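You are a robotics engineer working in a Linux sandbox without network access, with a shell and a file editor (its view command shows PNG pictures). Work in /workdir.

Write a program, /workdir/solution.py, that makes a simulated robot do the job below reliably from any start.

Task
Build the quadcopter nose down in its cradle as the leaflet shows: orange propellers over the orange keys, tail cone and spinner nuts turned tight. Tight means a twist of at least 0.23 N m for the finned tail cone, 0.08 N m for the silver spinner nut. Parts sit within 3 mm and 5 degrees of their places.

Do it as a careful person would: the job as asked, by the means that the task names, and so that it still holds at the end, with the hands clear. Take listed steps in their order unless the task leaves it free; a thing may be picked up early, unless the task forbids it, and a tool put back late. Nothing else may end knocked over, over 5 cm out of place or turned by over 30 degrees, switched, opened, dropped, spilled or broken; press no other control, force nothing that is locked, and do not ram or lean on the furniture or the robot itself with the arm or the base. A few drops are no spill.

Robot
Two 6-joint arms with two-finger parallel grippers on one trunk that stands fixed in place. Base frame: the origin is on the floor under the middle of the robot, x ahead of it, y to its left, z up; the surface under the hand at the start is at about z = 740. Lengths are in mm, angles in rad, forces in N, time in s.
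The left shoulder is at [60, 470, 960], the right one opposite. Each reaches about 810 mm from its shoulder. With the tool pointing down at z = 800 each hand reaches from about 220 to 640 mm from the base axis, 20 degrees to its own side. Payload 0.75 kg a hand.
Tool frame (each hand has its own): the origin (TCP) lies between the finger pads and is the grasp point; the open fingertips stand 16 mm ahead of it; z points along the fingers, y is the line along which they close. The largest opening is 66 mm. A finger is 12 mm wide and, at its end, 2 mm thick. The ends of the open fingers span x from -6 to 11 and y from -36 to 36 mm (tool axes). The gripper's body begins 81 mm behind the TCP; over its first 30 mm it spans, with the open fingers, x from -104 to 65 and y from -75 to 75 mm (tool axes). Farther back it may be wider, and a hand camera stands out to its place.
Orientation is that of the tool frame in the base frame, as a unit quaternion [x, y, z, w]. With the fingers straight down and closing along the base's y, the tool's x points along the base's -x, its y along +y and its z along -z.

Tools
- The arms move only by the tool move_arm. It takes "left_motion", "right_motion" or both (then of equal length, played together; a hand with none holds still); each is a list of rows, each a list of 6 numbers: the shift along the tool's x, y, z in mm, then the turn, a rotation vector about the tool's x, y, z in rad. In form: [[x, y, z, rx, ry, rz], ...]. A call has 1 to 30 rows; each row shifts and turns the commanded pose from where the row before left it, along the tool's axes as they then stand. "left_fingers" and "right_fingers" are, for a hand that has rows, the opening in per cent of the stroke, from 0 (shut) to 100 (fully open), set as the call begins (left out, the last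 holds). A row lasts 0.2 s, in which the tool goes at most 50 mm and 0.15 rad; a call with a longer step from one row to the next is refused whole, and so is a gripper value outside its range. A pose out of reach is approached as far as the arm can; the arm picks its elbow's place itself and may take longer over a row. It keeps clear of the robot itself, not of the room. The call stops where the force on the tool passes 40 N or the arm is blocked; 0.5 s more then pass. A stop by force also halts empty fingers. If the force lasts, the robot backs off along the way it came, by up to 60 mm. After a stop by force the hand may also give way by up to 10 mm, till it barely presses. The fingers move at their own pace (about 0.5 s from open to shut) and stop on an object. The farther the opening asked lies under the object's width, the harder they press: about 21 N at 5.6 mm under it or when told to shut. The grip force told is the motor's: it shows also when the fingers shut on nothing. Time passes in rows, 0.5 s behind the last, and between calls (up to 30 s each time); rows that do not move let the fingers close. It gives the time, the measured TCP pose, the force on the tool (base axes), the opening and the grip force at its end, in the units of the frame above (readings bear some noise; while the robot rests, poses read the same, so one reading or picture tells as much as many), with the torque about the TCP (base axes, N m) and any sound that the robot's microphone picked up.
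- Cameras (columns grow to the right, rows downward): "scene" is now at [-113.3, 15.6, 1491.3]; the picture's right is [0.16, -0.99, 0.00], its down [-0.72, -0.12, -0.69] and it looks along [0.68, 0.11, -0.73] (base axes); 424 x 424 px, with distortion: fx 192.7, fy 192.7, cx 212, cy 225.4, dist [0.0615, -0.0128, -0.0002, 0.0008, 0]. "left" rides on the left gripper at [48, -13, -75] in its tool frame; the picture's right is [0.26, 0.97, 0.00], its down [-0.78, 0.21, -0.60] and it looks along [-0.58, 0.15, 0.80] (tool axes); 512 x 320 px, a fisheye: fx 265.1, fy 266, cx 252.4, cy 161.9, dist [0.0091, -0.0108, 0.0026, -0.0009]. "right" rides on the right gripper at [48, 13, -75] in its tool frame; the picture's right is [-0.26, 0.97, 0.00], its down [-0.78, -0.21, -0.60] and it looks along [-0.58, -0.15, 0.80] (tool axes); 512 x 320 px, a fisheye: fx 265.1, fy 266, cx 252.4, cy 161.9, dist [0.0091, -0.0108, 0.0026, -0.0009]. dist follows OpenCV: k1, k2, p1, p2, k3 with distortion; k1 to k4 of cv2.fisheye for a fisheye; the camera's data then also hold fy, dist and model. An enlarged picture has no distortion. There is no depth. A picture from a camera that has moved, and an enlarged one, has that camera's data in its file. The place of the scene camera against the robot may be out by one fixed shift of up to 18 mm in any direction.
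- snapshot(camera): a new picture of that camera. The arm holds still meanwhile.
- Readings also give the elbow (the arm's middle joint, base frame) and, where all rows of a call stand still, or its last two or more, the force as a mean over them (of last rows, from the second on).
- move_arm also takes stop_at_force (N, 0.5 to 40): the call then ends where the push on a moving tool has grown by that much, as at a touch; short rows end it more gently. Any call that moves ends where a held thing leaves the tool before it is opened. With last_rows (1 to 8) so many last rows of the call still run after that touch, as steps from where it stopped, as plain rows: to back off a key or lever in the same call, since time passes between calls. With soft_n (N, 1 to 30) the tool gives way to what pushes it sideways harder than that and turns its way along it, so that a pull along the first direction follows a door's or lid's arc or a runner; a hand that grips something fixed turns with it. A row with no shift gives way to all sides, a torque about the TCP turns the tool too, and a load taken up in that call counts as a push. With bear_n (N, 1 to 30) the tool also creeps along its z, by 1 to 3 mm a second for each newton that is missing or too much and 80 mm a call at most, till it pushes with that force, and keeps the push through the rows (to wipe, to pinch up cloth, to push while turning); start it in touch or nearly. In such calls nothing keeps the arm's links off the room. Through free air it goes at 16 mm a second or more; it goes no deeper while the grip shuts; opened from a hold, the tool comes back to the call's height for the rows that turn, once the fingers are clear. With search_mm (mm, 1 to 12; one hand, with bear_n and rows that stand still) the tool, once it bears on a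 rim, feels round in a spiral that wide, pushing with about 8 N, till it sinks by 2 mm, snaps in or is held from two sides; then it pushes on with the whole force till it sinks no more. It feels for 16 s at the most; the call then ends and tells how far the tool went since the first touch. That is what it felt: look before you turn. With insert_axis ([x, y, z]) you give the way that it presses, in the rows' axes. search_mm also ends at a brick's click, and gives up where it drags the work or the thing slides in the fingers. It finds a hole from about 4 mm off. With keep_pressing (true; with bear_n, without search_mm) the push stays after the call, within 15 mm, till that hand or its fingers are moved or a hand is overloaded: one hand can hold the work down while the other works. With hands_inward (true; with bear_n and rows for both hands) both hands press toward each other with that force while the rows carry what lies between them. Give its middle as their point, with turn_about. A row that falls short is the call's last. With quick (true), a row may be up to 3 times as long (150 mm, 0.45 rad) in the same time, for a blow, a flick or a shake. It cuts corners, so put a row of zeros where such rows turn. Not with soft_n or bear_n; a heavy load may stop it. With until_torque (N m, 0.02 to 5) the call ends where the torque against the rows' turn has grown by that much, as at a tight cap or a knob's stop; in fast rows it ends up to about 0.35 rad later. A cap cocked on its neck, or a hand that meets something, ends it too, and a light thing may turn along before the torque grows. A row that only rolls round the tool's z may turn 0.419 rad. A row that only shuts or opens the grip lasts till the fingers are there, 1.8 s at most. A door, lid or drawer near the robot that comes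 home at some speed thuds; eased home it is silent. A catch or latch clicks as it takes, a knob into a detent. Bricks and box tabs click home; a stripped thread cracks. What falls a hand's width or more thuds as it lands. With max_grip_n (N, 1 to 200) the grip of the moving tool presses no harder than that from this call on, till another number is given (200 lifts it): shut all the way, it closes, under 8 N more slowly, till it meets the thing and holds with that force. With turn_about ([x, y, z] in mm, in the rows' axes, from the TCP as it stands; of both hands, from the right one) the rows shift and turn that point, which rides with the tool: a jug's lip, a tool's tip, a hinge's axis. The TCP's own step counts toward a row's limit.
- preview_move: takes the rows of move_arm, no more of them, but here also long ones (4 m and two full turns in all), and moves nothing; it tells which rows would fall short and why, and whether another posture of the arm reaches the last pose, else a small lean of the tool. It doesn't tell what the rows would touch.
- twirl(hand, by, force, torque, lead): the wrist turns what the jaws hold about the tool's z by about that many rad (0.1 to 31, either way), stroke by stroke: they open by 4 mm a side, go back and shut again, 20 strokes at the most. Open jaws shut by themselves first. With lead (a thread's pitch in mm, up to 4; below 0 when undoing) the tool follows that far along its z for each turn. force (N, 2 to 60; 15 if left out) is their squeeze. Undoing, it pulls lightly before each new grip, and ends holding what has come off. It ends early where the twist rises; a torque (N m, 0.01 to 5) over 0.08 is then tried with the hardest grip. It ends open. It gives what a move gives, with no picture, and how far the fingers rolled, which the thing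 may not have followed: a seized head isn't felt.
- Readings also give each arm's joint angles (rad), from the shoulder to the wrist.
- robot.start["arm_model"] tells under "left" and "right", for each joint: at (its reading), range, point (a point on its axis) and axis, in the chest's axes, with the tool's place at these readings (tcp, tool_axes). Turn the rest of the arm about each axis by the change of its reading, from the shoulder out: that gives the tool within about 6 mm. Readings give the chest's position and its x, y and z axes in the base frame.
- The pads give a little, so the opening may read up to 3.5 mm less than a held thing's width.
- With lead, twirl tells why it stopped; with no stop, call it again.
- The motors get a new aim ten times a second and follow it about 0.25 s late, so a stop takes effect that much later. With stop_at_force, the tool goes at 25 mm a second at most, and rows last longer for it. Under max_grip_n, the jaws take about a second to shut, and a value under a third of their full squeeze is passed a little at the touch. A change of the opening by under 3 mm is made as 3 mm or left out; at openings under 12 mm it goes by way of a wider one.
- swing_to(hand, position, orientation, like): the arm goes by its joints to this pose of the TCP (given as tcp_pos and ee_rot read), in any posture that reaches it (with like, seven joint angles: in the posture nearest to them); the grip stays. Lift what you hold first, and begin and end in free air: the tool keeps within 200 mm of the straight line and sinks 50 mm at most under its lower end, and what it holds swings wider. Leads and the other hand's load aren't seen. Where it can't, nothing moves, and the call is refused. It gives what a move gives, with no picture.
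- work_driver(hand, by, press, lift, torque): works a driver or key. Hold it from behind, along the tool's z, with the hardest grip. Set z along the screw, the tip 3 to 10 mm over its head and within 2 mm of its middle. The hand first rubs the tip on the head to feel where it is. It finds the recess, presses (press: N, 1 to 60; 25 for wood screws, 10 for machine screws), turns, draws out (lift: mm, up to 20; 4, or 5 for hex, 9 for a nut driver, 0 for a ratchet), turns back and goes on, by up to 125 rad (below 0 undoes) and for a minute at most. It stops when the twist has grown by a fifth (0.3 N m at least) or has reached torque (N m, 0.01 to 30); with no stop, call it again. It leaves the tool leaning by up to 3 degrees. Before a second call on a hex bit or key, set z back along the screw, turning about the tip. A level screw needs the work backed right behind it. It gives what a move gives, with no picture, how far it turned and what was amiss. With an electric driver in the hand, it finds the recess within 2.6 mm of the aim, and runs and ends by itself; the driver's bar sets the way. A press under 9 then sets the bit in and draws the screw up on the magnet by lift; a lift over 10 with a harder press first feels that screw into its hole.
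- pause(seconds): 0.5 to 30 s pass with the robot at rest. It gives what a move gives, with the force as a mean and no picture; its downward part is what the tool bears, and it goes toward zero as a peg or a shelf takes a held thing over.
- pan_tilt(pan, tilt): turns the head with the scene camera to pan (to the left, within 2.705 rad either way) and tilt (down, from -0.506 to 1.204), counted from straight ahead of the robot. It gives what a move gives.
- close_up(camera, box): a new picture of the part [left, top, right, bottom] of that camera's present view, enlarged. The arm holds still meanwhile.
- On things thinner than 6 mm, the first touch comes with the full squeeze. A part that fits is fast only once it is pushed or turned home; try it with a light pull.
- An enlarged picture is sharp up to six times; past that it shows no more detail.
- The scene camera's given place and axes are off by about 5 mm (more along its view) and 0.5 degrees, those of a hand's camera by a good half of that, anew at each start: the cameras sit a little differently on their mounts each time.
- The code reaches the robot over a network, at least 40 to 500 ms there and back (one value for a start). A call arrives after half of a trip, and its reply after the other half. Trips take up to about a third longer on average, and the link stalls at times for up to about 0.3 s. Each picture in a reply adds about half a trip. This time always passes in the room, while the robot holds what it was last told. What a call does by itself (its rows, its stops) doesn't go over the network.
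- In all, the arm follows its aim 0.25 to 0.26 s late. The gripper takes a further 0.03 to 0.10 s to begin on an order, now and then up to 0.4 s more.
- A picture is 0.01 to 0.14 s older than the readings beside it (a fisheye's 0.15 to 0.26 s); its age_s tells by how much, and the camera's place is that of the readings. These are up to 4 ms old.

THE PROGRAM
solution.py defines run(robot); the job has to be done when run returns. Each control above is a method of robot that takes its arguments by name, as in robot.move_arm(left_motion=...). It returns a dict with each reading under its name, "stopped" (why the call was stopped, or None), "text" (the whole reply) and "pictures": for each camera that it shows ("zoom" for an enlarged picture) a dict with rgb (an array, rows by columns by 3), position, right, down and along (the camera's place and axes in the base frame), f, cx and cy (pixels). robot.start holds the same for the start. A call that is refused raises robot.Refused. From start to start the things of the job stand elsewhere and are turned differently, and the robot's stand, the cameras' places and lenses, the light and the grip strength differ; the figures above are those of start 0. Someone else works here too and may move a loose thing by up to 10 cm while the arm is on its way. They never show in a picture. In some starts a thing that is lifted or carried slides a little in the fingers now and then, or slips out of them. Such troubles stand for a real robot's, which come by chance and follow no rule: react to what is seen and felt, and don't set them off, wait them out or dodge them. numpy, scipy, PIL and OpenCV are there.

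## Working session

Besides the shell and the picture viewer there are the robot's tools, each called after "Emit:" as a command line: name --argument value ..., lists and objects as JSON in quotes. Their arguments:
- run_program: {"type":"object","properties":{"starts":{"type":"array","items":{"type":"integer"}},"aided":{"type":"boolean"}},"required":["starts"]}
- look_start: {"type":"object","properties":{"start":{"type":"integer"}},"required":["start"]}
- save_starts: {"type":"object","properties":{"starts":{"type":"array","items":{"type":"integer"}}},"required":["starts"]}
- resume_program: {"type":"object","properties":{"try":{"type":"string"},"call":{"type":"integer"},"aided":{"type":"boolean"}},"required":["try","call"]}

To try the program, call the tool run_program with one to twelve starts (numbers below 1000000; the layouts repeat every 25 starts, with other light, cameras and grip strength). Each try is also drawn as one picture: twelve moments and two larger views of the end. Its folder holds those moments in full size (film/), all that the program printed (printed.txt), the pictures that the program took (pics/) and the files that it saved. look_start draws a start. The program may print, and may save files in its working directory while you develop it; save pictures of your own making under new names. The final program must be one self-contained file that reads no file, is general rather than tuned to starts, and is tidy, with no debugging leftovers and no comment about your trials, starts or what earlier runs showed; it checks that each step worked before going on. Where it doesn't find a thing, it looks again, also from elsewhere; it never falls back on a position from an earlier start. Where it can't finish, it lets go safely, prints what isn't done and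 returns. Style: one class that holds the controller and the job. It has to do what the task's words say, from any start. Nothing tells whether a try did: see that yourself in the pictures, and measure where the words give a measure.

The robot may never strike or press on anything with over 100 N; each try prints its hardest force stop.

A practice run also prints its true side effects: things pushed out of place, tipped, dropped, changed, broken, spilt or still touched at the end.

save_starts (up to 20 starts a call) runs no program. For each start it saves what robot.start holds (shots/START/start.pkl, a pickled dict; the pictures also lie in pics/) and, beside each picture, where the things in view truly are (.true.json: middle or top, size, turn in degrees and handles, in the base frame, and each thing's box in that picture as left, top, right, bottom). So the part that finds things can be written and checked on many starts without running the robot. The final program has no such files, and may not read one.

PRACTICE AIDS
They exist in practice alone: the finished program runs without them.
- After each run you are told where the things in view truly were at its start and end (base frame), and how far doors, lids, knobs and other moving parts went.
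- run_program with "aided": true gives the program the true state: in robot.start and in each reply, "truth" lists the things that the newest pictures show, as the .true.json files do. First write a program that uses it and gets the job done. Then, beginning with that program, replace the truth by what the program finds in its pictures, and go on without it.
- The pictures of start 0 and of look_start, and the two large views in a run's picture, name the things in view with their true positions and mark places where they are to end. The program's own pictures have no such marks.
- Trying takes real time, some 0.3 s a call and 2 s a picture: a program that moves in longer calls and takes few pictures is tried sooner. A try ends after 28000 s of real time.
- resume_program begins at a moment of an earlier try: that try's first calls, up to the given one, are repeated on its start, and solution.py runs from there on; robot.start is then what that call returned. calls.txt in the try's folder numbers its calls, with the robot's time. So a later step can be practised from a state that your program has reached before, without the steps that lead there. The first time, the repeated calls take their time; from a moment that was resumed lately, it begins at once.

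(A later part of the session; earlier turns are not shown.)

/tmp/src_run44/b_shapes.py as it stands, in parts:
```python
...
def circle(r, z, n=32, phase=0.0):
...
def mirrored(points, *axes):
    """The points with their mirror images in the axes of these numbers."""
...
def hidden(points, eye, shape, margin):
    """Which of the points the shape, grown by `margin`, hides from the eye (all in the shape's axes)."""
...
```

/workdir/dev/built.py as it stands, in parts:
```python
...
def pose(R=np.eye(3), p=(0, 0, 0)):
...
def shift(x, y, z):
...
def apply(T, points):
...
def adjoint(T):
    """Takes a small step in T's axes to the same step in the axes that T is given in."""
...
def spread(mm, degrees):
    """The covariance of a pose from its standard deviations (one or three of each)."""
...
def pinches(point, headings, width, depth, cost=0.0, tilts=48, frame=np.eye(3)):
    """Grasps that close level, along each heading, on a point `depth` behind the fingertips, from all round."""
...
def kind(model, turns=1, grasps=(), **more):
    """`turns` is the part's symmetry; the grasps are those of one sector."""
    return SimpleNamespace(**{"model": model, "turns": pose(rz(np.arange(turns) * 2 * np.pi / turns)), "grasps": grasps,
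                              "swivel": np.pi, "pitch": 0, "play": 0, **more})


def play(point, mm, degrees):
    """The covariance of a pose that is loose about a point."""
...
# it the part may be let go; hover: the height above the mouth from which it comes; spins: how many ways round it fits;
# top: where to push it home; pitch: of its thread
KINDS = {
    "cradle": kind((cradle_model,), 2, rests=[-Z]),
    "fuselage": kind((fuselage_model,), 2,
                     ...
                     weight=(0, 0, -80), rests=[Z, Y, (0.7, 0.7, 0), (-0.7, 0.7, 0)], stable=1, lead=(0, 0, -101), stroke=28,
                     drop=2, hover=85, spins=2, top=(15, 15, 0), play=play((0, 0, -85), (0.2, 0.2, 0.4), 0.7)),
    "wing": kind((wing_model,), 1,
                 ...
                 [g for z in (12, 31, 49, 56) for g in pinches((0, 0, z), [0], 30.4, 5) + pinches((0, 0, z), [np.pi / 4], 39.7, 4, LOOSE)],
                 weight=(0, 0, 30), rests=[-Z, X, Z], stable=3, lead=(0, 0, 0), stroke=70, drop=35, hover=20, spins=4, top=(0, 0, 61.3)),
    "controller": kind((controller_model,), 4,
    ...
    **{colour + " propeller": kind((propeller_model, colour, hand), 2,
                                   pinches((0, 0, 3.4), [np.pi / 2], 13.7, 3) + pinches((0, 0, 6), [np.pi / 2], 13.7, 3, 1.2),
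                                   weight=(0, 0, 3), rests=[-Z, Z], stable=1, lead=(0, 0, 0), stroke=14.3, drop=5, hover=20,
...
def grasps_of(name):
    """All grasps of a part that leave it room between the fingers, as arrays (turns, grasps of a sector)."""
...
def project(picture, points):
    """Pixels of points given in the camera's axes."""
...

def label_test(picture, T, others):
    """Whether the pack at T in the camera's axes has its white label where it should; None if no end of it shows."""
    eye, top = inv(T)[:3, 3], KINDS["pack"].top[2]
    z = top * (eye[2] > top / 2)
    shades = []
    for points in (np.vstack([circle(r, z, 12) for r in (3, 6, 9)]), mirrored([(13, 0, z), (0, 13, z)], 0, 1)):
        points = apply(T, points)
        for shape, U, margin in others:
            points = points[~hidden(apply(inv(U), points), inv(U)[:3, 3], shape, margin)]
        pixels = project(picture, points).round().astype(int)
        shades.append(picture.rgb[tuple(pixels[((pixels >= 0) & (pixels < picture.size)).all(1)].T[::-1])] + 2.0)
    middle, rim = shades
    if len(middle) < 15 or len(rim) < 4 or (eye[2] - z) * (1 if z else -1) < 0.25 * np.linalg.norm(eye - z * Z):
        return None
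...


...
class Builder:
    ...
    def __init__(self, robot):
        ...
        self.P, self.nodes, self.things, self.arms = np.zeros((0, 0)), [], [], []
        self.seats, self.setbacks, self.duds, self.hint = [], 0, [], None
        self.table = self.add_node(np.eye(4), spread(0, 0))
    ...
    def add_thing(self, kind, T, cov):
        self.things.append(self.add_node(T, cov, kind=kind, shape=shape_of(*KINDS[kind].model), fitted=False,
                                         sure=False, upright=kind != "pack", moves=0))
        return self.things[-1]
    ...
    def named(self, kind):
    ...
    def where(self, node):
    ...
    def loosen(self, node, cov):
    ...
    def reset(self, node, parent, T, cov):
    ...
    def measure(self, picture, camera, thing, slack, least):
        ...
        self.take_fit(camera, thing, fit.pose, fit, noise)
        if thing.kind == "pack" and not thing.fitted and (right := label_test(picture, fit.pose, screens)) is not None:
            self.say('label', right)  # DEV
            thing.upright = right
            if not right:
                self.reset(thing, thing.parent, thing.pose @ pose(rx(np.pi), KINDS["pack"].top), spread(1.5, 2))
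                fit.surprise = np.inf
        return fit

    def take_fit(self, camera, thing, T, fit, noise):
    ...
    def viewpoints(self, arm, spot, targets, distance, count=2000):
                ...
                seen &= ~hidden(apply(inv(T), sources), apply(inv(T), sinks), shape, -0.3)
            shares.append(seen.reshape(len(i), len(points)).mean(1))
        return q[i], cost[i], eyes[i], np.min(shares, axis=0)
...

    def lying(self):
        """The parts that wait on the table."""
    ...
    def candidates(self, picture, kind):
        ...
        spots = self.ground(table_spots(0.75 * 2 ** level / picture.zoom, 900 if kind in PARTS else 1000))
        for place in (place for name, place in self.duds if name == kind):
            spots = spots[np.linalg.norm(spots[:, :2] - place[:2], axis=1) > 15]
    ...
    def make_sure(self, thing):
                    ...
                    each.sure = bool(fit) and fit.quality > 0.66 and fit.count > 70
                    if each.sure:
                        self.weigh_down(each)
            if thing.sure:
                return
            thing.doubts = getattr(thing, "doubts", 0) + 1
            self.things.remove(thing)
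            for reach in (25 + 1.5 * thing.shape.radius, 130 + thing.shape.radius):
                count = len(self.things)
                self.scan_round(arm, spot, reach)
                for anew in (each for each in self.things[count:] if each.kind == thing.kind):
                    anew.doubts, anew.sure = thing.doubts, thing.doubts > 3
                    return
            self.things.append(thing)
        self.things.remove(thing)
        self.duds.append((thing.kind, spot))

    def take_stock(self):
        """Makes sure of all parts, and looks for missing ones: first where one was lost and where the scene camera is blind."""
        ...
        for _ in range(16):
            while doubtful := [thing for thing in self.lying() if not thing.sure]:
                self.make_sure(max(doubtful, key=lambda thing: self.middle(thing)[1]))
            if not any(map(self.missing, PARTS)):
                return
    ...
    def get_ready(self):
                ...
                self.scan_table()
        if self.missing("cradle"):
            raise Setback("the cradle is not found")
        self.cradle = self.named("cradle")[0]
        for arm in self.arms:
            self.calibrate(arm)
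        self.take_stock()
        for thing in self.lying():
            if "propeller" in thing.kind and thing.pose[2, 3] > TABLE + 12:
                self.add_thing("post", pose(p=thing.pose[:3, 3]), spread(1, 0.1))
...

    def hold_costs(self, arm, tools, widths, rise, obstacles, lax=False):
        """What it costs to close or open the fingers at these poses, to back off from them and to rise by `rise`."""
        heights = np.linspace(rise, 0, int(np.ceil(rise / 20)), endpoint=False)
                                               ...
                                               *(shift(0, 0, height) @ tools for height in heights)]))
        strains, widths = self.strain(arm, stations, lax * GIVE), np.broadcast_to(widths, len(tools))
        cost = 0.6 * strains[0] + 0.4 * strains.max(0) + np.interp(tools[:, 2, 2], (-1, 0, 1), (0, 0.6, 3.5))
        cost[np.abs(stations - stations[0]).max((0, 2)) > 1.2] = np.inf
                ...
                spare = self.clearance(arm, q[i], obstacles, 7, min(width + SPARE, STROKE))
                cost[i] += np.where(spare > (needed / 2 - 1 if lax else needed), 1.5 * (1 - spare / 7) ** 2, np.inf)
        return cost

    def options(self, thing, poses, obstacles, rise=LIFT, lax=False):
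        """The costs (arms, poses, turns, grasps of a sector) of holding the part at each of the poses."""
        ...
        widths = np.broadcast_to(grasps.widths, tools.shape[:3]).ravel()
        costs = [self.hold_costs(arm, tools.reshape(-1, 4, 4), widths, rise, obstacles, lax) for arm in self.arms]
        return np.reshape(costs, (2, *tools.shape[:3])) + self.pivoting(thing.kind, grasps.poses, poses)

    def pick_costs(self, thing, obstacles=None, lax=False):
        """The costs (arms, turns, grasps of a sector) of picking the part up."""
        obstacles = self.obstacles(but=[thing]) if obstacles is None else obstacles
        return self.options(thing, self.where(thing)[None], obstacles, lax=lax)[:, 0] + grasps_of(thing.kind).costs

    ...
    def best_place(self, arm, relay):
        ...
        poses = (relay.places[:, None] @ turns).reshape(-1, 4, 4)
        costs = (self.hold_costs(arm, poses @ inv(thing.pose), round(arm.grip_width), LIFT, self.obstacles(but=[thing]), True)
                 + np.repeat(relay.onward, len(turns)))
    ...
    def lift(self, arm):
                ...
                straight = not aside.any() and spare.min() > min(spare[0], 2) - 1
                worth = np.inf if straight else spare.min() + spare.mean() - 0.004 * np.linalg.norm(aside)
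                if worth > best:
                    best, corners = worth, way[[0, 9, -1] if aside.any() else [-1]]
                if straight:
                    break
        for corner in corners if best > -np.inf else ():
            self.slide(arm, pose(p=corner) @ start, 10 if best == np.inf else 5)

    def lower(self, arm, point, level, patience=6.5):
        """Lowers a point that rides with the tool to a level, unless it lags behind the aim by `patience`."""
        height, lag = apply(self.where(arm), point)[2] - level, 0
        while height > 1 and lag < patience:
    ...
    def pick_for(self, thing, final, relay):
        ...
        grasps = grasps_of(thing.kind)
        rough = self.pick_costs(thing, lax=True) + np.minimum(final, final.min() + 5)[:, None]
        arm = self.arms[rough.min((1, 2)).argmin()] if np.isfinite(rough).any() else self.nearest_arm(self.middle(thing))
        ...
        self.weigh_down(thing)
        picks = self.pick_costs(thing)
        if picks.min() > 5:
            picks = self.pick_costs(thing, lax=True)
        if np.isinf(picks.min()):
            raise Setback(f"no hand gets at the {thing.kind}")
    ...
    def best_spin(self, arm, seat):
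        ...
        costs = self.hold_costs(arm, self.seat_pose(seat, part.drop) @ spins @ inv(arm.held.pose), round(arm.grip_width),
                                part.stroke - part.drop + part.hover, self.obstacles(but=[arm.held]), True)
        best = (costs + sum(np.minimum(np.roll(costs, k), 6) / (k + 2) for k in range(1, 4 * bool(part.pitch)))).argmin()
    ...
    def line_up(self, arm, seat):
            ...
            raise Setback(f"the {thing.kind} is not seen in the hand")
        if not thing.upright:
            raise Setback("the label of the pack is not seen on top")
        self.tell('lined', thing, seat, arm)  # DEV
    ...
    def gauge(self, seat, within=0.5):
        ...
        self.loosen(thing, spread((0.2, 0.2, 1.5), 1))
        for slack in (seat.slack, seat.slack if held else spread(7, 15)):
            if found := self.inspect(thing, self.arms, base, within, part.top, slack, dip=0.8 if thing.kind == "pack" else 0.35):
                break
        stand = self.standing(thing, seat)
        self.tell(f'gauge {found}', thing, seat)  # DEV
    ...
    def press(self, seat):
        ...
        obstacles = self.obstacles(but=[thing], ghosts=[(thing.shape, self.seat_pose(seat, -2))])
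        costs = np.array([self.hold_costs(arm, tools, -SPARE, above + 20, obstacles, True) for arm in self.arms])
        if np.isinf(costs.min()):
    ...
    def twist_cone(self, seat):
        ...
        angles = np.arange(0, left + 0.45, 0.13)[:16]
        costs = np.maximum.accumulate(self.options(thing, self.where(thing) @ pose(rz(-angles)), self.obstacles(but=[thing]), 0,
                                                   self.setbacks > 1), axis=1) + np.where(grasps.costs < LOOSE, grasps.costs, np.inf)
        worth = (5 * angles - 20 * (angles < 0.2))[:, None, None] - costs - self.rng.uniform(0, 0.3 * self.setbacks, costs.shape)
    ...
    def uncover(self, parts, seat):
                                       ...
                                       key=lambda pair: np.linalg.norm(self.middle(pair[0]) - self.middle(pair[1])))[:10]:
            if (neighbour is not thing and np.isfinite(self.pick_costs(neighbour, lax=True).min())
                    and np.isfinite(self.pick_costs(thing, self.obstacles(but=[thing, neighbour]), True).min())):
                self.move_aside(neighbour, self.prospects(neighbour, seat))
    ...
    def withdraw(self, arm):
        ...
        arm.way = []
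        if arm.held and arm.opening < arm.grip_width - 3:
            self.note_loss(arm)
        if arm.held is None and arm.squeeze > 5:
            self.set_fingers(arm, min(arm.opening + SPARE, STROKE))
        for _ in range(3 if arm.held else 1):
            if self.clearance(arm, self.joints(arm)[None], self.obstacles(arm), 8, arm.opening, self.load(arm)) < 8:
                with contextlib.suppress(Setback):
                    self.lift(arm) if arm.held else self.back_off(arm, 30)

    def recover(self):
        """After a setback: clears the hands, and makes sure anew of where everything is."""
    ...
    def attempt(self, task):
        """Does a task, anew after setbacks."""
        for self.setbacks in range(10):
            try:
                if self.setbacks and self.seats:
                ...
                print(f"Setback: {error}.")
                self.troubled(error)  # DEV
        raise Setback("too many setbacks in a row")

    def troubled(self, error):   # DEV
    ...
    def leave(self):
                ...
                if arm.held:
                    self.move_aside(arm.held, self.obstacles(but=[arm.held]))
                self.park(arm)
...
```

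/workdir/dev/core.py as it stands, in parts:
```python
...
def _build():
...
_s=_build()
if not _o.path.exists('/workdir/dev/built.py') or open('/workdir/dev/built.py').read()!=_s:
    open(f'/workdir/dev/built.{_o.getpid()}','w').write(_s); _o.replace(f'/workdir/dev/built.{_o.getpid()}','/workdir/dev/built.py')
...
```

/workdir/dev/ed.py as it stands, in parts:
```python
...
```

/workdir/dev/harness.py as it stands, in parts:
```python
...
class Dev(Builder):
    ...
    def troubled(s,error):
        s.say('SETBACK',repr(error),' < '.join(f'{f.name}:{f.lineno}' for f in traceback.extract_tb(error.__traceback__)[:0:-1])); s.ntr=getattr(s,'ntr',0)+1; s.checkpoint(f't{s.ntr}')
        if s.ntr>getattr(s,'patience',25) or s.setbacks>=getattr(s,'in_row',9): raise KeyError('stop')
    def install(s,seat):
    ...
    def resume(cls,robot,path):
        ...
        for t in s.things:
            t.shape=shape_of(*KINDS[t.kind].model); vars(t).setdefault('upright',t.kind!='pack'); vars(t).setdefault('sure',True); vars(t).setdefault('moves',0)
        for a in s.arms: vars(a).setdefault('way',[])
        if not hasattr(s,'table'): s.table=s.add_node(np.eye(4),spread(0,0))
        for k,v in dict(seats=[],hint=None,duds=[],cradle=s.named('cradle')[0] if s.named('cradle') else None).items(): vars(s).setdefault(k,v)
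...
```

```bash
cd /workdir; cp -r src /tmp/src_run45; cat > /tmp/e1.py <<'E'
import sys; sys.path.insert(0,'/workdir/dev')
from ed import sub
# ---- orientation tests
sub('d_','''def label_test(picture, T, others):
    """Whether the pack at T in the camera's axes has its white label where it should; None if no end of it shows."""
    eye, top = inv(T)[:3, 3], KINDS["pack"].top[2]
    z = top * (eye[2] > top / 2)
    shades = []
    for points in (np.vstack([circle(r, z, 12) for r in (3, 6, 9)]), mirrored([(13, 0, z), (0, 13, z)], 0, 1)):
        points = apply(T, points)
        for shape, U, margin in others:
            points = points[~hidden(apply(inv(U), points), inv(U)[:3, 3], shape, margin)]
        pixels = project(picture, points).round().astype(int)
        shades.append(picture.rgb[tuple(pixels[((pixels >= 0) & (pixels < picture.size)).all(1)].T[::-1])] + 2.0)
    middle, rim = shades
''','''def colours_at(picture, points, others):
    """The colours of those points, given in the camera's axes, that show."""
    for shape, T, margin in others:
        points = points[~hidden(apply(inv(T), points), inv(T)[:3, 3], shape, margin)]
    pixels = project(picture, points).round().astype(int)
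    return picture.rgb[tuple(pixels[((pixels >= 0) & (pixels < picture.size)).all(1)].T[::-1])] + 2.0


def key_test(picture, thing, T, others):
    """Whether the orange keys of the thing at T show where they should, and not a quarter turn off; None if neither."""
    counts = []
    for U in (T, T @ KINDS[thing.kind].flip):
        red, _, blue = colours_at(picture, apply(U, KINDS[thing.kind].keys), [*others, (thing.shape, U, -0.5)]).T
        counts.append((red > 1.9 * blue).sum())
    return counts[0] > counts[1] if max(counts) > 5 + 3 * min(counts) else None


def label_test(picture, thing, T, others):
    """Whether the pack at T has its white label where it should; None if no end of it shows."""
    eye, top = inv(T)[:3, 3], KINDS[thing.kind].top[2]
    z = top * (eye[2] > top / 2)
    middle, rim = (colours_at(picture, apply(T, points), others) for points in
                   (np.vstack([circle(r, z, 12) for r in (3, 6, 9)]), mirrored([(13, 0, z), (0, 13, z)], 0, 1)))
''')
sub('f_see','''        if thing.kind == "pack" and not thing.fitted and (right := label_test(picture, fit.pose, screens)) is not None:
            self.say('label', right)  # DEV
            thing.upright = right
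            if not right:
                self.reset(thing, thing.parent, thing.pose @ pose(rx(np.pi), KINDS["pack"].top), spread(1.5, 2))
                fit.surprise = np.inf
        return fit
''','''        if KINDS[thing.kind].flip is not None and not thing.fitted:
            right = (label_test if thing.kind == "pack" else key_test)(picture, thing, fit.pose, screens)
            self.say('   oriented', thing.kind, right)  # DEV
            if right is not None:
                thing.oriented = right
                if not right:
                    self.flip(thing)
        return fit

    def flip(self, thing):
        """Takes a thing whose outline is much the same two ways round to lie the other way."""
        T, block = KINDS[thing.kind].flip, thing.block
        thing.pose, self.P[block] = thing.pose @ T, adjoint(inv(T)) @ self.P[block]
        self.P[:, block] = self.P[:, block] @ adjoint(inv(T)).T
        self.loosen(thing, spread(1.5, 3))
''')
sub('f_see','thing.upright','thing.oriented')
sub('e_','upright=kind != "pack"','oriented=KINDS[kind].flip is None')
sub('j_','''        if not thing.upright:
            raise Setback("the label of the pack is not seen on top")''','''        if not thing.oriented:
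            raise Setback(f"the {thing.kind} is not seen to be the right way round")''')
sub('c_z','''"swivel": np.pi, "pitch": 0, "play": 0, **more})''','''"swivel": np.pi, "pitch": 0, "play": 0, "flip": None, **more})''')
sub('c_z','''# top: where to push it home; pitch: of its thread''','''# top: where to push it home; pitch: of its thread; flip: a turn that only its colours betray; keys: its orange points''')
sub('c_z','''    "cradle": kind((cradle_model,), 2, rests=[-Z]),''','''    "cradle": kind((cradle_model,), 2, rests=[-Z], flip=pose(rz(np.pi / 2)), keys=mirrored(circle(2.5, 7.6, 12) + 46.5 * X, 0)),''')
sub('c_z','''drop=2, hover=85, spins=2, top=(15, 15, 0), play=play((0, 0, -85), (0.2, 0.2, 0.4), 0.7)),''','''drop=2, hover=85, spins=2, top=(15, 15, 0), play=play((0, 0, -85), (0.2, 0.2, 0.4), 0.7), flip=pose(rz(np.pi / 2)),
                     keys=mirrored([(x, y, z) for x, y in ((31, 3), (33, 1)) for z in range(-95, -60, 6)], 0, 1)),''')
sub('c_z','''spins=4, top=(0, 0, 61.3)),''','''spins=4, top=(0, 0, 61.3),
                 flip=pose(rx(np.pi), 61.3 * Z)),''')
sub('f_z','''        self.take_stock()
        for thing in self.lying():
            if "propeller"''','''        self.cradle.fitted = True
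        self.take_stock()
        for thing in self.lying():
            if "propeller"''')
sub('/workdir/dev/harness.py',"vars(t).setdefault('upright',t.kind!='pack')","vars(t).setdefault('oriented',vars(t).get('upright',True)); vars(t).setdefault('doubts',0); t.fitted|=t.kind=='cradle'")
# ---- lift
sub('i_','''                worth = np.inf if straight else spare.min() + spare.mean() - 0.004 * np.linalg.norm(aside)
                if worth > best:
                    best, corners = worth, way[[0, 9, -1] if aside.any() else [-1]]
                if straight:
                    break
        for corner in corners if best > -np.inf else ():
            self.slide(arm, pose(p=corner) @ start, 10 if best == np.inf else 5)
''','''                worth = np.inf if straight else spare.min() + spare.mean() - 0.004 * np.linalg.norm(aside)
                if worth > best and spare.min() > min(spare[0], 2) - 3:
                    best, corners = worth, way[[0, 9, -1] if aside.any() else [-1]]
                if straight:
                    break
        if best == -np.inf:
            self.nudge(arm, LIFT * Z, 10)
            return self.anchor(arm)
        for corner in corners:
            self.slide(arm, pose(p=corner) @ start, 10 if best == np.inf else 5)
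''')
# ---- soft holds
sub('h_','''    def hold_costs(self, arm, tools, widths, rise, obstacles, lax=False):
        """What it costs to close or open the fingers at these poses, to back off from them and to rise by `rise`."""''','''    def hold_costs(self, arm, tools, widths, rise, obstacles, fine=5):
        """What it costs to close or open the fingers at these poses, to back off from them and to rise by `rise`.

        The `fine` is added where room or reach barely suffice."""''')
sub('h_','''self.strain(arm, stations, lax * GIVE), np.broadcast_to(widths, len(tools))
''','''self.strain(arm, stations, GIVE), np.broadcast_to(widths, len(tools))
        barely = np.isinf(self.strain(arm, stations)).any(0)
''')
sub('h_','''np.where(spare > (needed / 2 - 1 if lax else needed), 1.5 * (1 - spare / 7) ** 2, np.inf)
        return cost
''','''np.where(spare > needed / 2 - 1, 1.5 * (1 - spare / 7) ** 2, np.inf)
                barely[i] |= spare < needed
        return cost + fine * barely
''')
sub('h_','rise=LIFT, lax=False','rise=LIFT, fine=5')
sub('h_','widths, rise, obstacles, lax) for','widths, rise, obstacles, fine) for')
sub('h_','obstacles=None, lax=False','obstacles=None, fine=5')
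sub('h_','obstacles, lax=lax)','obstacles, fine=fine)')
sub('h_','self.obstacles(but=[thing]), True)','self.obstacles(but=[thing]), 1)')
sub('i_','''        picks = self.pick_costs(thing)
        if picks.min() > 5:
            picks = self.pick_costs(thing, lax=True)
''','''        picks = self.pick_costs(thing)
''')
sub('i_','self.pick_costs(thing, lax=True)','self.pick_costs(thing, fine=0)')
sub('j_','self.obstacles(but=[arm.held]), True)','self.obstacles(but=[arm.held]), 1)')
sub('j_','self.obstacles(but=[thing]), True)','self.obstacles(but=[thing]), 0)')
sub('j_','obstacles, True) for','obstacles, 1) for')
sub('k_','self.obstacles(but=[arm.held]), True)','self.obstacles(but=[arm.held]))')
sub('k_','''self.obstacles(but=[thing]), 0,
                                                   self.setbacks > 1), axis=1) + np.where''','''self.obstacles(but=[thing]), 0, 15),
                                      axis=1) + np.where''')
sub('l_','self.pick_costs(thing, lax=True)','self.pick_costs(thing, fine=0)',0)
sub('l_','self.pick_costs(neighbour, lax=True)','self.pick_costs(neighbour)')
sub('l_','self.obstacles(but=[thing, neighbour]), True)','self.obstacles(but=[thing, neighbour]))')
E
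python3 /tmp/e1.py; grep -n "lax\|upright" src/*.py; grep -n "def mirrored" -A8 src/*.py; grep -n "def circle" -A6 src/*.py; grep -n "def hidden" -A22 src/b_shapes.py
```

```text
src/b_shapes.py:22:def mirrored(points, *axes):
src/b_shapes.py-23-    """The points with their mirror images in the axes of these numbers."""
src/b_shapes.py-24-    points = np.asarray(points, float)
src/b_shapes.py-25-    for axis in axes:
src/b_shapes.py-26-        points = np.vstack([points, points * (1 - 2 * np.eye(3)[axis])])
src/b_shapes.py-27-    return points
src/b_shapes.py-28-
src/b_shapes.py-29-
src/b_shapes.py-30-def solid(points, colour, crease=35, drawn=True):
src/b_shapes.py:9:def circle(r, z, n=32, phase=0.0):
src/b_shapes.py-10-    a = phase + np.arange(n) * 2 * np.pi / n
src/b_shapes.py-11-    return np.c_[r * np.cos(a), r * np.sin(a), np.full(n, float(z))]
src/b_shapes.py-12-
src/b_shapes.py-13-
src/b_shapes.py-14-def lathe(profile, n=32, at=(0, 0, 0)):
src/b_shapes.py-15-    return np.vstack([circle(r, z, n) for r, z in profile]) + at
100:def hidden(points, eye, shape, margin):
101-    """Which of the points the shape, grown by `margin`, hides from the eye (all in the shape's axes)."""
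102-    out = np.zeros(len(points), bool)
103-    rays = eye - points
104-    length2 = (rays ** 2).sum(1)
105-
106-    def passing(middle, radius):
107-        t = np.clip(((middle - points) * rays).sum(1) / length2, 0, 1)
108-        return ((points + rays * t[:, None] - middle) ** 2).sum(1) < (radius + abs(margin)) ** 2
109-
110-    if not passing(shape.middle, shape.radius).any():
111-        return out
112-    for hull in shape.hulls:
113-        i = np.flatnonzero(passing(hull.middle, hull.radius) & ~out)
114-        if len(i):
115-            a = points[i] @ hull.normals.T + hull.offsets - margin
116-            slope = rays[i] @ hull.normals.T
117-            t = -a / np.where(np.abs(slope) < 1e-9, 1e-9, slope)
118-            enter = np.where(slope <= -1e-9, t, 0).max(1).clip(0)
119-            out[i] = enter < np.where(slope > -1e-9, t, 1).min(1).clip(max=1)
120-    return out
121-
122-
```

```bash
cd /workdir/dev; export OPENBLAS_NUM_THREADS=1; cat > t28.py <<'E'
from harness import *
import sys
b=Dev.resume(None,sys.argv[1] if len(sys.argv)>1 else '/workdir/runs/045_start13/ck_t2.pkl')
for a in b.arms:
    print(a.hand,a.held and a.held.kind,np.degrees(a.errors[:6]))
for seat in [s for s in b.seats if not s.done and b.seat_pose(s)[0,3]>600]:
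    th=[t for t in b.named(seat.kind) if not t.fitted][0]
    t0=time.time(); g=grasps_of(th.kind); f=b.seat_costs(th,seat); t1=time.time()
    tilt=np.degrees(np.arccos(-g.poses[0,:,2,2]))*np.sign(g.poses[0,:,2,0])
    z=apply(g.poses[0],(PAD_X,0,13))[:,2]
    print(seat.kind,b.seat_pose(seat)[:3,3],t1-t0)
    ob=b.obstacles(but=[th]); pl=b.free_places(th,100,ob); h=b.options(th,pl,ob).min(2).min(1)
    for i in np.argsort(tilt+z*1e-3):
        if np.isfinite(f[:,i]).any() or np.isfinite(h[:,i]).any() and abs(tilt[i])>35: print(f'  tilt {tilt[i]:6.1f} z {z[i]:.1f} final',f[:,i],'table',h[:,i])
    t0=time.time(); r=b.relay(th,f,ob); print('relay',r.onward.min(),r.costs.min(1),time.time()-t0)
E
python3 t28.py; grep -n "def propeller_model" -A40 ../src/c_parts.py; grep -n "def fingers_model" -A22 ../src/*.py; grep -n "def palm_model" -A14 ../src/*.py
```

```text
left None [-0.99 -0.41  0.35  3.53 -1.66 -0.56]
right None [-1.99 -0.3   0.17  4.03  1.39 -0.68]
white propeller [650.47  44.27 940.32] 0.501971960067749
  tilt  -75.0 z 3.4 final [1.95  inf] table [inf inf]
  tilt  -75.0 z 6.0 final [2.55  inf] table [inf inf]
  tilt  -67.5 z 3.4 final [2.6 inf] table [inf inf]
  tilt  -67.5 z 6.0 final [3.88  inf] table [inf inf]
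  tilt  -60.0 z 6.0 final [inf inf] table [ inf 2.36]
  tilt  -52.5 z 6.0 final [3.95  inf] table [7.02 1.85]
  tilt  -45.0 z 3.4 final [inf inf] table [ inf 7.36]
  tilt  -45.0 z 6.0 final [inf inf] table [6.88 1.61]
  tilt  -37.5 z 3.4 final [inf inf] table [ inf 7.15]
  tilt  -37.5 z 6.0 final [inf inf] table [1.68 1.48]
  tilt   37.5 z 3.4 final [inf inf] table [ inf 6.98]
  tilt   37.5 z 6.0 final [inf inf] table [1.47 1.27]
  tilt   45.0 z 3.4 final [2.4 inf] table [ inf 8.11]
  tilt   45.0 z 6.0 final [8.62  inf] table [6.62 1.59]
  tilt   52.5 z 6.0 final [3.35  inf] table [inf inf]
  tilt   67.5 z 3.4 final [1.96  inf] table [inf inf]
  tilt   67.5 z 6.0 final [3.15  inf] table [inf inf]
  tilt   75.0 z 3.4 final [ 8.07 10.19] table [inf inf]
  tilt   75.0 z 6.0 final [ 3.04 11.09] table [inf inf]
relay 14.172090442613511 [14.76 14.85] 1.29703950881958
nut [650.62  44.37 947.12] 0.06888866424560547
  tilt  -75.0 z 6.0 final [1.28  inf] table [inf inf]
  tilt  -75.0 z 8.0 final [1.78 8.99] table [inf inf]
  tilt  -67.5 z 6.0 final [1.9 inf] table [inf inf]
  tilt  -67.5 z 8.0 final [2.09  inf] table [inf inf]
  tilt  -60.0 z 6.0 final [1.36  inf] table [ inf 1.95]
  tilt  -60.0 z 8.0 final [1.59  inf] table [2.03 1.4 ]
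  tilt  -52.5 z 6.0 final [1.28  inf] table [7.02 1.7 ]
  tilt  -52.5 z 8.0 final [1.21  inf] table [1.32 1.25]
  tilt  -45.0 z 6.0 final [inf inf] table [6.88 1.51]
  tilt  -45.0 z 8.0 final [inf inf] table [1.19 1.08]
  tilt  -37.5 z 6.0 final [inf inf] table [1.66 1.37]
  tilt  -37.5 z 8.0 final [inf inf] table [1.01 0.91]
  tilt   37.5 z 6.0 final [inf inf] table [1.44 1.34]
  tilt   37.5 z 8.0 final [inf inf] table [0.79 0.78]
  tilt   45.0 z 6.0 final [2.48  inf] table [6.6  1.44]
  tilt   45.0 z 8.0 final [8.07  inf] table [0.91 0.91]
  tilt   52.5 z 6.0 final [1.09  inf] table [inf inf]
  tilt   52.5 z 8.0 final [1.5 inf] table [inf inf]
  tilt   60.0 z 6.0 final [1.87  inf] table [inf inf]
  tilt   60.0 z 8.0 final [2.2 inf] table [inf inf]
  tilt   67.5 z 6.0 final [2.02  inf] table [inf inf]
  tilt   67.5 z 8.0 final [2.6 inf] table [inf inf]
  tilt   75.0 z 6.0 final [1.29 9.9 ] table [inf inf]
  tilt   75.0 z 8.0 final [ 1.78 10.39] table [inf inf]
relay 5.0400099811112 [5.16 5.24] 4.301249265670776
87:def propeller_model(colour, hand, hub=6.85, top=6.16, bore=2.87, level=3.02, tip=38.1, half0=2.39, half1=4.34,
88-                    half2=6.59, half3=6.44, half4=5.33, half5=3.83, half6=1.44, rise0=1.4, rise1=1.88, rise2=2.36,
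89-                    rise3=1.95, rise4=1.22, rise5=0.68, rise6=0.12, root_thick=0.91, tip_thick=0.38, sweep0=0.01,
90-                    sweep1=0.25, sweep2=0.12, sweep3=-0.07, sweep4=-0.44, sweep5=-0.83, sweep6=-1.16):
91-    edge = np.c_[(6, 11, 17, 23.5, 30, 35, tip), (half0, half1, half2, half3, half4, half5, half6),
92-                 (rise0, rise1, rise2, rise3, rise4, rise5, rise6), (sweep0, sweep1, sweep2, sweep3, sweep4, sweep5, sweep6)]
93-    sections = [[(r, hand * (sweep + half * np.cos(a)), level + rise * (np.cos(a) + sweep / half) + thick * np.sin(a))
94-                 for a in EVERY_WAY[::3]]
95-                for (r, half, rise, sweep), thick in zip(edge, np.linspace(root_thick, tip_thick, len(edge)))]
96-    blade = [solid(a + b, colour, 150) for a, b in zip(sections, sections[1:])]
97-    return [solid(lathe([(hub, 0), (hub, top)], 24), colour)] + round_about(blade, 2), [outline(circle(bore, top, 16), Z)]
98-
99-
100-def nut_model(grip=8.03, grip_top=9.16, r1=7.58, r2=7.3, r3=5.39, r4=2.34, top=18.0):
101-    return [solid(lathe([(grip, 0), (grip, grip_top)]), "steel"),
102-            solid(lathe([(r1, grip_top), (r2, 11.5), (r3, 14.7), (r4, 17), (0.6, top)]), "steel", 50)], []
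103-
104-
105-def tray_model():
106-    return [solid(box(*TRAY[:2], (0, TRAY[2])), "tray")], []
107-
108-
109-def post_model():
110-    """From the top of the post on which a propeller waits."""
111-    return [solid(lathe([(4.5, -12), (4.5, 0)], 12), "tray"), solid(lathe([(2.5, 0), (2.5, 6)], 12), "steel")], []
112-
113-
114-def rack_model(pitch=72.33, fin_in=24.06, fin_out=51.65, slot=7.5, fin=10.2, fin_top=28.5, block_at=-37.31, block=6.81,
115-               block_top=18.26):
116-    top = TRAY[2]
117-    bay = [box((slot, fin), (fin_in, fin_out), (top, fin_top)), box((-fin, -slot), (fin_in, fin_out), (top, fin_top)),
118-           box(block, (block_at - block, block_at + block), (top, block_top))]
119-    return [solid(box(145, 85, (0, top)), "tray")] + [solid(part + X * pitch * k, "tray") for part in bay
120-                                                      for k in (-1.5, -0.5, 0.5, 1.5)], []
121-
122-
123-def bin_model(length=78.2, width=53.0, top=70.0, label=34.8, label_foot=24.1, label_top=51.0):
124-    return ([solid(box(length, width, (0, top)), "blue")],
125-            [patch((-length, label, label_foot), -2 * label * Y, (label_top - label_foot) * Z, "white")])
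126-
127-
../src/c_parts.py:151:def palm_model(side):
../src/c_parts.py-152-    """The gripper without its fingers: rail, body, camera with its strut, and the bracket on the other side."""
../src/c_parts.py-153-    lens = box(9, 9, (-19, -1)) @ (rz(side * 1.83) @ rx(side * -0.64)).T + (48, 13 * side, -75)
../src/c_parts.py-154-    blocks = [box((-20, 24), 52, (-106, -76)), box((-24, 28), 76, (-110, -81)), box((-44, 24), 26, (-150, -106)),
../src/c_parts.py-155-              box(30, 36, (-215, -150)), lens, box((20, 52), (13 * side - 4, 13 * side + 4), (-96, -84)),
../src/c_parts.py-156-              np.vstack([box((-44, -44), 23, (-146, -112)), box((-106, -70), 23, (-142, -102))])]
../src/c_parts.py-157-    return [solid(block, "black", drawn=False) for block in blocks], []
../src/c_parts.py-158-
../src/c_parts.py-159-
../src/c_parts.py-160-def stand_model():
../src/c_parts.py-161-    """The robot's own deck, with the feet of its arms."""
../src/c_parts.py-162-    feet = [lathe([(105, 834), (75, 930)], 8, (*shoulder(hand)[:2], 0)) for hand in HANDS]
../src/c_parts.py-163-    return [solid(block, "black", drawn=False)
../src/c_parts.py-164-            for block in (box((20, 195), 620, (830, 835)), box((193, 195), 620, (TABLE, 835)), *feet)], []
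../src/c_parts.py-165-
```

```bash
cd /workdir; cat > /tmp/e2.py <<'E'
import sys; sys.path.insert(0,'/workdir/dev')
from ed import sub
sub('c_z','pinches((0, 0, 6), [np.pi / 2], 13.7, 3, 1.2),','pinches((0, 0, 6), [np.pi / 2], 13.7, 3, 1.2, 96),')
# ---- phantoms
sub('f_z','''    def lying(self):''','''    @property
    def cradle(self):
        return next(iter(self.named("cradle")), None)

    def lying(self):''')
sub('f_z','''        if self.missing("cradle"):
            raise Setback("the cradle is not found")
        self.cradle = self.named("cradle")[0]
''','''        if self.cradle is None:
            raise Setback("the cradle is not found")
''')
sub('f_z','''        for place in (place for name, place in self.duds if name == kind):''','''        if kind in PARTS and self.cradle:
            spots = spots[self.on_table(spots, 10)]
        for place in (place for name, place in self.duds if name == kind):''')
sub('f_z','''                    if each.sure:
                        self.weigh_down(each)
            if thing.sure:
                return
            thing.doubts = getattr(thing, "doubts", 0) + 1
            self.things.remove(thing)
            for reach in (25 + 1.5 * thing.shape.radius, 130 + thing.shape.radius):
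                count = len(self.things)
                self.scan_round(arm, spot, reach)
                for anew in (each for each in self.things[count:] if each.kind == thing.kind):
                    anew.doubts, anew.sure = thing.doubts, thing.doubts > 3
                    return
''','''                    if each.sure:
                        each.doubts = 0
                        self.weigh_down(each)
            if thing.sure:
                return
            thing.doubts += 1
            self.things.remove(thing)
            for reach in (25 + 1.5 * thing.shape.radius, 130 + thing.shape.radius) * (thing.doubts < 6):
                count = len(self.things)
                self.scan_round(arm, spot, reach)
                for anew in (each for each in self.things[count:] if each.kind == thing.kind):
                    anew.doubts, anew.sure = thing.doubts, thing.doubts == 4
                    if np.linalg.norm(self.middle(anew) - spot) > 15:
                        anew.sure = False
                        self.duds.append((thing.kind, spot))
                    return
''')
sub('f_z','''            while doubtful := [thing for thing in self.lying() if not thing.sure]:
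                self.make_sure(max(doubtful, key=lambda thing: self.middle(thing)[1]))
''','''            for _ in range(40):
                if doubtful := [thing for thing in self.lying() if not thing.sure]:
                    self.make_sure(max(doubtful, key=lambda thing: self.middle(thing)[1]))
''')
sub('e_','sure=False, oriented','sure=False, doubts=0, oriented')
sub('f_see','''            shares.append(seen.reshape(len(i), len(points)).mean(1))''','''            shares.append(seen.reshape(len(i), len(points)).sum(1) / max(len(points), 1))''')
# ---- attempt
sub('l_','''        for self.setbacks in range(10):
            try:''','''        self.setbacks = 0
        while self.setbacks < 10 and self.patience:
            try:''')
sub('l_','''                self.troubled(error)  # DEV
        raise Setback("too many setbacks in a row")''','''                self.troubled(error)  # DEV
                self.setbacks, self.patience = self.setbacks + 1, self.patience - 1
        raise Setback("too many setbacks")''')
sub('e_','self.seats, self.setbacks, self.duds, self.hint = [], 0, [], None','self.seats, self.duds, self.hint, self.setbacks, self.patience = [], [], None, 0, 60')
sub('/workdir/dev/harness.py',"getattr(s,'patience',25)","getattr(s,'most',25)")
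sub('/workdir/dev/harness.py',"        if not hasattr(s,'table')","        s.patience=60\n        if not hasattr(s,'table')")
# ---- loss
sub('l_','''        if arm.held and arm.opening < arm.grip_width - 3:
            self.note_loss(arm)
        if arm.held is None and arm.squeeze > 5:
            self.set_fingers(arm, min(arm.opening + SPARE, STROKE))
        for _ in range(3 if arm.held else 1):
            if self.clearance''','''        for _ in range(3 if arm.held else 1):
            if arm.held and arm.opening < arm.grip_width - 3:
                self.note_loss(arm)
            if arm.held is None and arm.squeeze > 5:
                self.set_fingers(arm, min(arm.opening + SPARE, STROKE))
            if self.clearance''')
sub('j_','''        for slack in (seat.slack, seat.slack if held else spread(7, 15)):
            if found := self.inspect(thing, self.arms, base, within, part.top, slack, dip=0.8 if thing.kind == "pack" else 0.35):
                break
''','''        for slack, rise in [(seat.slack, 0)] * 2 if held else ((seat.slack, 0), (spread(7, 15), 0), (spread(7, 15), part.stroke)):
            thing.pose = thing.pose @ shift(0, 0, rise)
            if found := self.inspect(thing, self.arms, base, within, part.top, slack, dip=0.8 if thing.kind == "pack" else 0.35):
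                break
            thing.pose = thing.pose @ shift(0, 0, -rise)
''')
E
python3 /tmp/e2.py; awk '/c1404\]/,/c1530\]/' runs/045_start4/log.txt | grep -v "scene" | cut -c1-170 | head -70
```

```text
[2216s cpu150 c1404]   fit 609 right wing q0.59 n276 d0.4/0.2 r0.2
[2216s cpu150 c1404] gauge True nut [-0.22  0.14  0.91] rot [ 0.41 -0.58 -0.13]
[2216s cpu150 c1404] CHECKPOINT s13 563 MB
[2216s cpu150 c1404] SEAT 12 nut [391.18  -3.34 953.1 ]
[2233s cpu152 c1409]   fit 610 right nut q0.72 n117 d0.5/1.4 r1.0
[2233s cpu152 c1409] pick_for nut [0.56 0.58] [0.07 0.06] [0.95 0.89]
[2236s cpu152 c1412]   fit 611 right nut q0.76 n111 d0.3/0.8 r0.5
[2240s cpu152 c1415]   fit 612 right nut q0.67 n112 d0.2/1.1 r0.2
[2250s cpu152 c1424] grip nut width 16 0.0 [-11.11  -0.5   -2.58   0.81   0.3   -0.35]
[2252s cpu152 c1425] SETBACK RuntimeError('the fingers missed the nut') grip:1925 < pick:1989 < pick_for:2049 < fetch:2069 < fit:2221 < install:2506 < install:79 < advanc
[2252s cpu152 c1425] CHECKPOINT t1 563 MB
[2267s cpu153 c1434]   fit 616 left nut q0.07 n112 d0.4/-0.5 r0.1
[2267s cpu154 c1435]   scan 617 
[2267s cpu155 c1437]   scan 618 ~nut 0.30
[2275s cpu156 c1439]   fit 619 left nut q0.10 n111 d0.3/-0.0 r0.1
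[2275s cpu156 c1440]   scan 620 
[2275s cpu158 c1442]   scan 621 nut 0.56
[2290s cpu158 c1446]   fit 622 right nut q0.45 n133 d6.2/4.5 r11.4
[2290s cpu159 c1447]   scan 623 nut 0.56
[2296s cpu160 c1450]   fit 624 right nut q0.66 n131 d1.8/-4.3 r3.4
[2296s cpu161 c1451]   scan 625 nut 0.59
[2296s cpu161 c1451] SEAT 12 nut [391.19  -3.31 953.08]
[2304s cpu162 c1454]   fit 626 right nut q0.69 n122 d1.3/3.2 r0.5
[2304s cpu162 c1454] pick_for nut [2.64 1.24] [0.07 0.06] [3.71 1.85]
[2312s cpu162 c1457]   fit 627 right nut q0.91 n64 d0.8/-0.6 r0.5
[2315s cpu162 c1460]   fit 628 right nut q0.83 n72 d0.1/-0.3 r0.2
[2326s cpu162 c1469] grip nut width 16 0.0 [ 9.38 -5.41 -2.09 -1.29  0.44 -0.4 ]
[2328s cpu162 c1470] SETBACK RuntimeError('the fingers missed the nut') grip:1925 < pick:1989 < pick_for:2049 < fetch:2069 < fit:2221 < install:2506 < install:79 < advanc
[2328s cpu162 c1470] CHECKPOINT t2 563 MB
[2349s cpu163 c1481]   fit 632 right nut q0.16 n122 d5.5/2.7 r4.1
[2349s cpu165 c1482]   scan 633 nut 0.60
[2357s cpu165 c1485]   fit 634 right nut q0.42 n112 d7.4/-3.3 r3.7
[2357s cpu167 c1486]   scan 635 nut 0.56
[2363s cpu168 c1489]   fit 636 right nut q0.47 n104 d2.7/2.1 r11.4
[2363s cpu169 c1490]   scan 637 nut 0.57
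[2368s cpu170 c1493]   fit 638 right nut q0.47 n104 d0.1/-0.6 r2.3
[2368s cpu171 c1494]   scan 639 nut 0.60
[2368s cpu171 c1494] SEAT 12 nut [391.14  -3.2  953.08]
[2377s cpu171 c1497]   fit 640 right nut q0.77 n113 d0.2/-1.4 r1.6
[2377s cpu171 c1497] pick_for nut [ inf 1.46] [0.07 0.06] [ inf 1.75]
[2382s cpu172 c1500]   fit 641 right nut q0.75 n112 d0.4/-1.2 r0.1
[2386s cpu172 c1503]   fit 642 right nut q0.74 n111 d0.2/-0.7 r0.1
[2396s cpu172 c1511] grip nut width 16 14.7 [-5.6   2.45 -5.23  1.29  0.65 -0.17]
[2399s cpu172 c1514]   fit 643 right nut q0.76 n92 d1.3/-1.2 r0.5
[2399s cpu172 c1514] fetch right 0.06347584660756715 False
[2407s cpu172 c1517]   fit 644 right nut q0.74 n94 d0.0/-0.7 r1.1
[2407s cpu173 c1518]   fit 645 left wing q0.83 n144 d3.0/0.6 r3.0
[2407s cpu173 c1519]   fit 646 right wing q0.68 n304 d2.5/0.4 r1.6
[2407s cpu173 c1520]   fit 647 right nut q0.69 n95 d0.0/-0.3 r0.4
[2407s cpu173 c1522] lined nut [ 2.37 -0.47 25.55] rot [-0.66  1.85  3.72] [-4.0, -4.4, -2.9] 14.7
[2414s cpu173 c1525]   fit 649 left wing q0.81 n148 d0.7/-0.5 r0.2
[2414s cpu173 c1526]   fit 650 right nut q0.72 n95 d0.1/-0.5 r0.5
[2414s cpu174 c1527]   fit 651 right wing q0.71 n293 d0.2/0.2 r0.2
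[2420s cpu174 c1531]    land nut [7.11 1.26 7.27] rot [-0.25 -0.4  -0.26] [1.7, 5.2, 0.8] 14.7
[2425s cpu174 c1535]    land nut [ 5.29  1.18 11.28] rot [-0.31 -0.04 -0.19] [-0.3, -1.3, -1.3] 14.7
[2429s cpu174 c1538]    land nut [ 5.28  1.1  11.06] rot [-0.33 -0.15 -0.21] [3.6, 3.5, -0.1] 14.7
[2432s cpu174 c1541]    land nut [ 3.96  0.99 11.17] rot [-0.31 -0.03 -0.28] [0.1, 0.3, -1.1] 14.7
[2437s cpu174 c1545]    lower left 3.3 lag 7.0
[2437s cpu174 c1546]   fit 653 left wing q0.81 n159 d1.4/-0.1 r0.9
[2437s cpu174 c1547]   fit 654 right nut q0.70 n95 d0.1/-0.6 r0.5
[2437s cpu174 c1548]   fit 655 right wing q0.71 n277 d0.6/0.5 r0.8
[2437s cpu174 c1550] sunk nut [5.51 0.81 6.98] rot [ 1.09 -0.43  0.5 ] [2.5, 4.9, 7.0] 14.7
[2442s cpu175 c1552]   fit 657 left wing q0.81 n171 d1.7/-0.5 r1.7
[2442s cpu175 c1553]   fit 658 right nut q0.75 n95 d0.0/-0.2 r0.4
[2442s cpu175 c1554]   fit 659 right wing q0.69 n298 d1.1/0.1 r1.0
[2447s cpu175 c1559]   fit 661 left wing q0.79 n165 d1.0/-0.7 r0.1
[2447s cpu175 c1560]   fit 662 right nut q0.70 n95 d0.1/-0.6 r0.4
[2447s cpu175 c1561]   fit 663 right wing q0.69 n293 d0.1/0.2 r0.2
[2453s cpu175 c1565]    land nut [ 3.53  1.88 10.3 ] rot [-0.39  0.13  0.04] [0.0, 0.0, -1.4] 14.7
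[2456s cpu175 c1567]    land nut [ 4.01  2.31 11.47] rot [-0.14 -0.4   0.08] [3.4, 6.3, 0.5] 14.7
```

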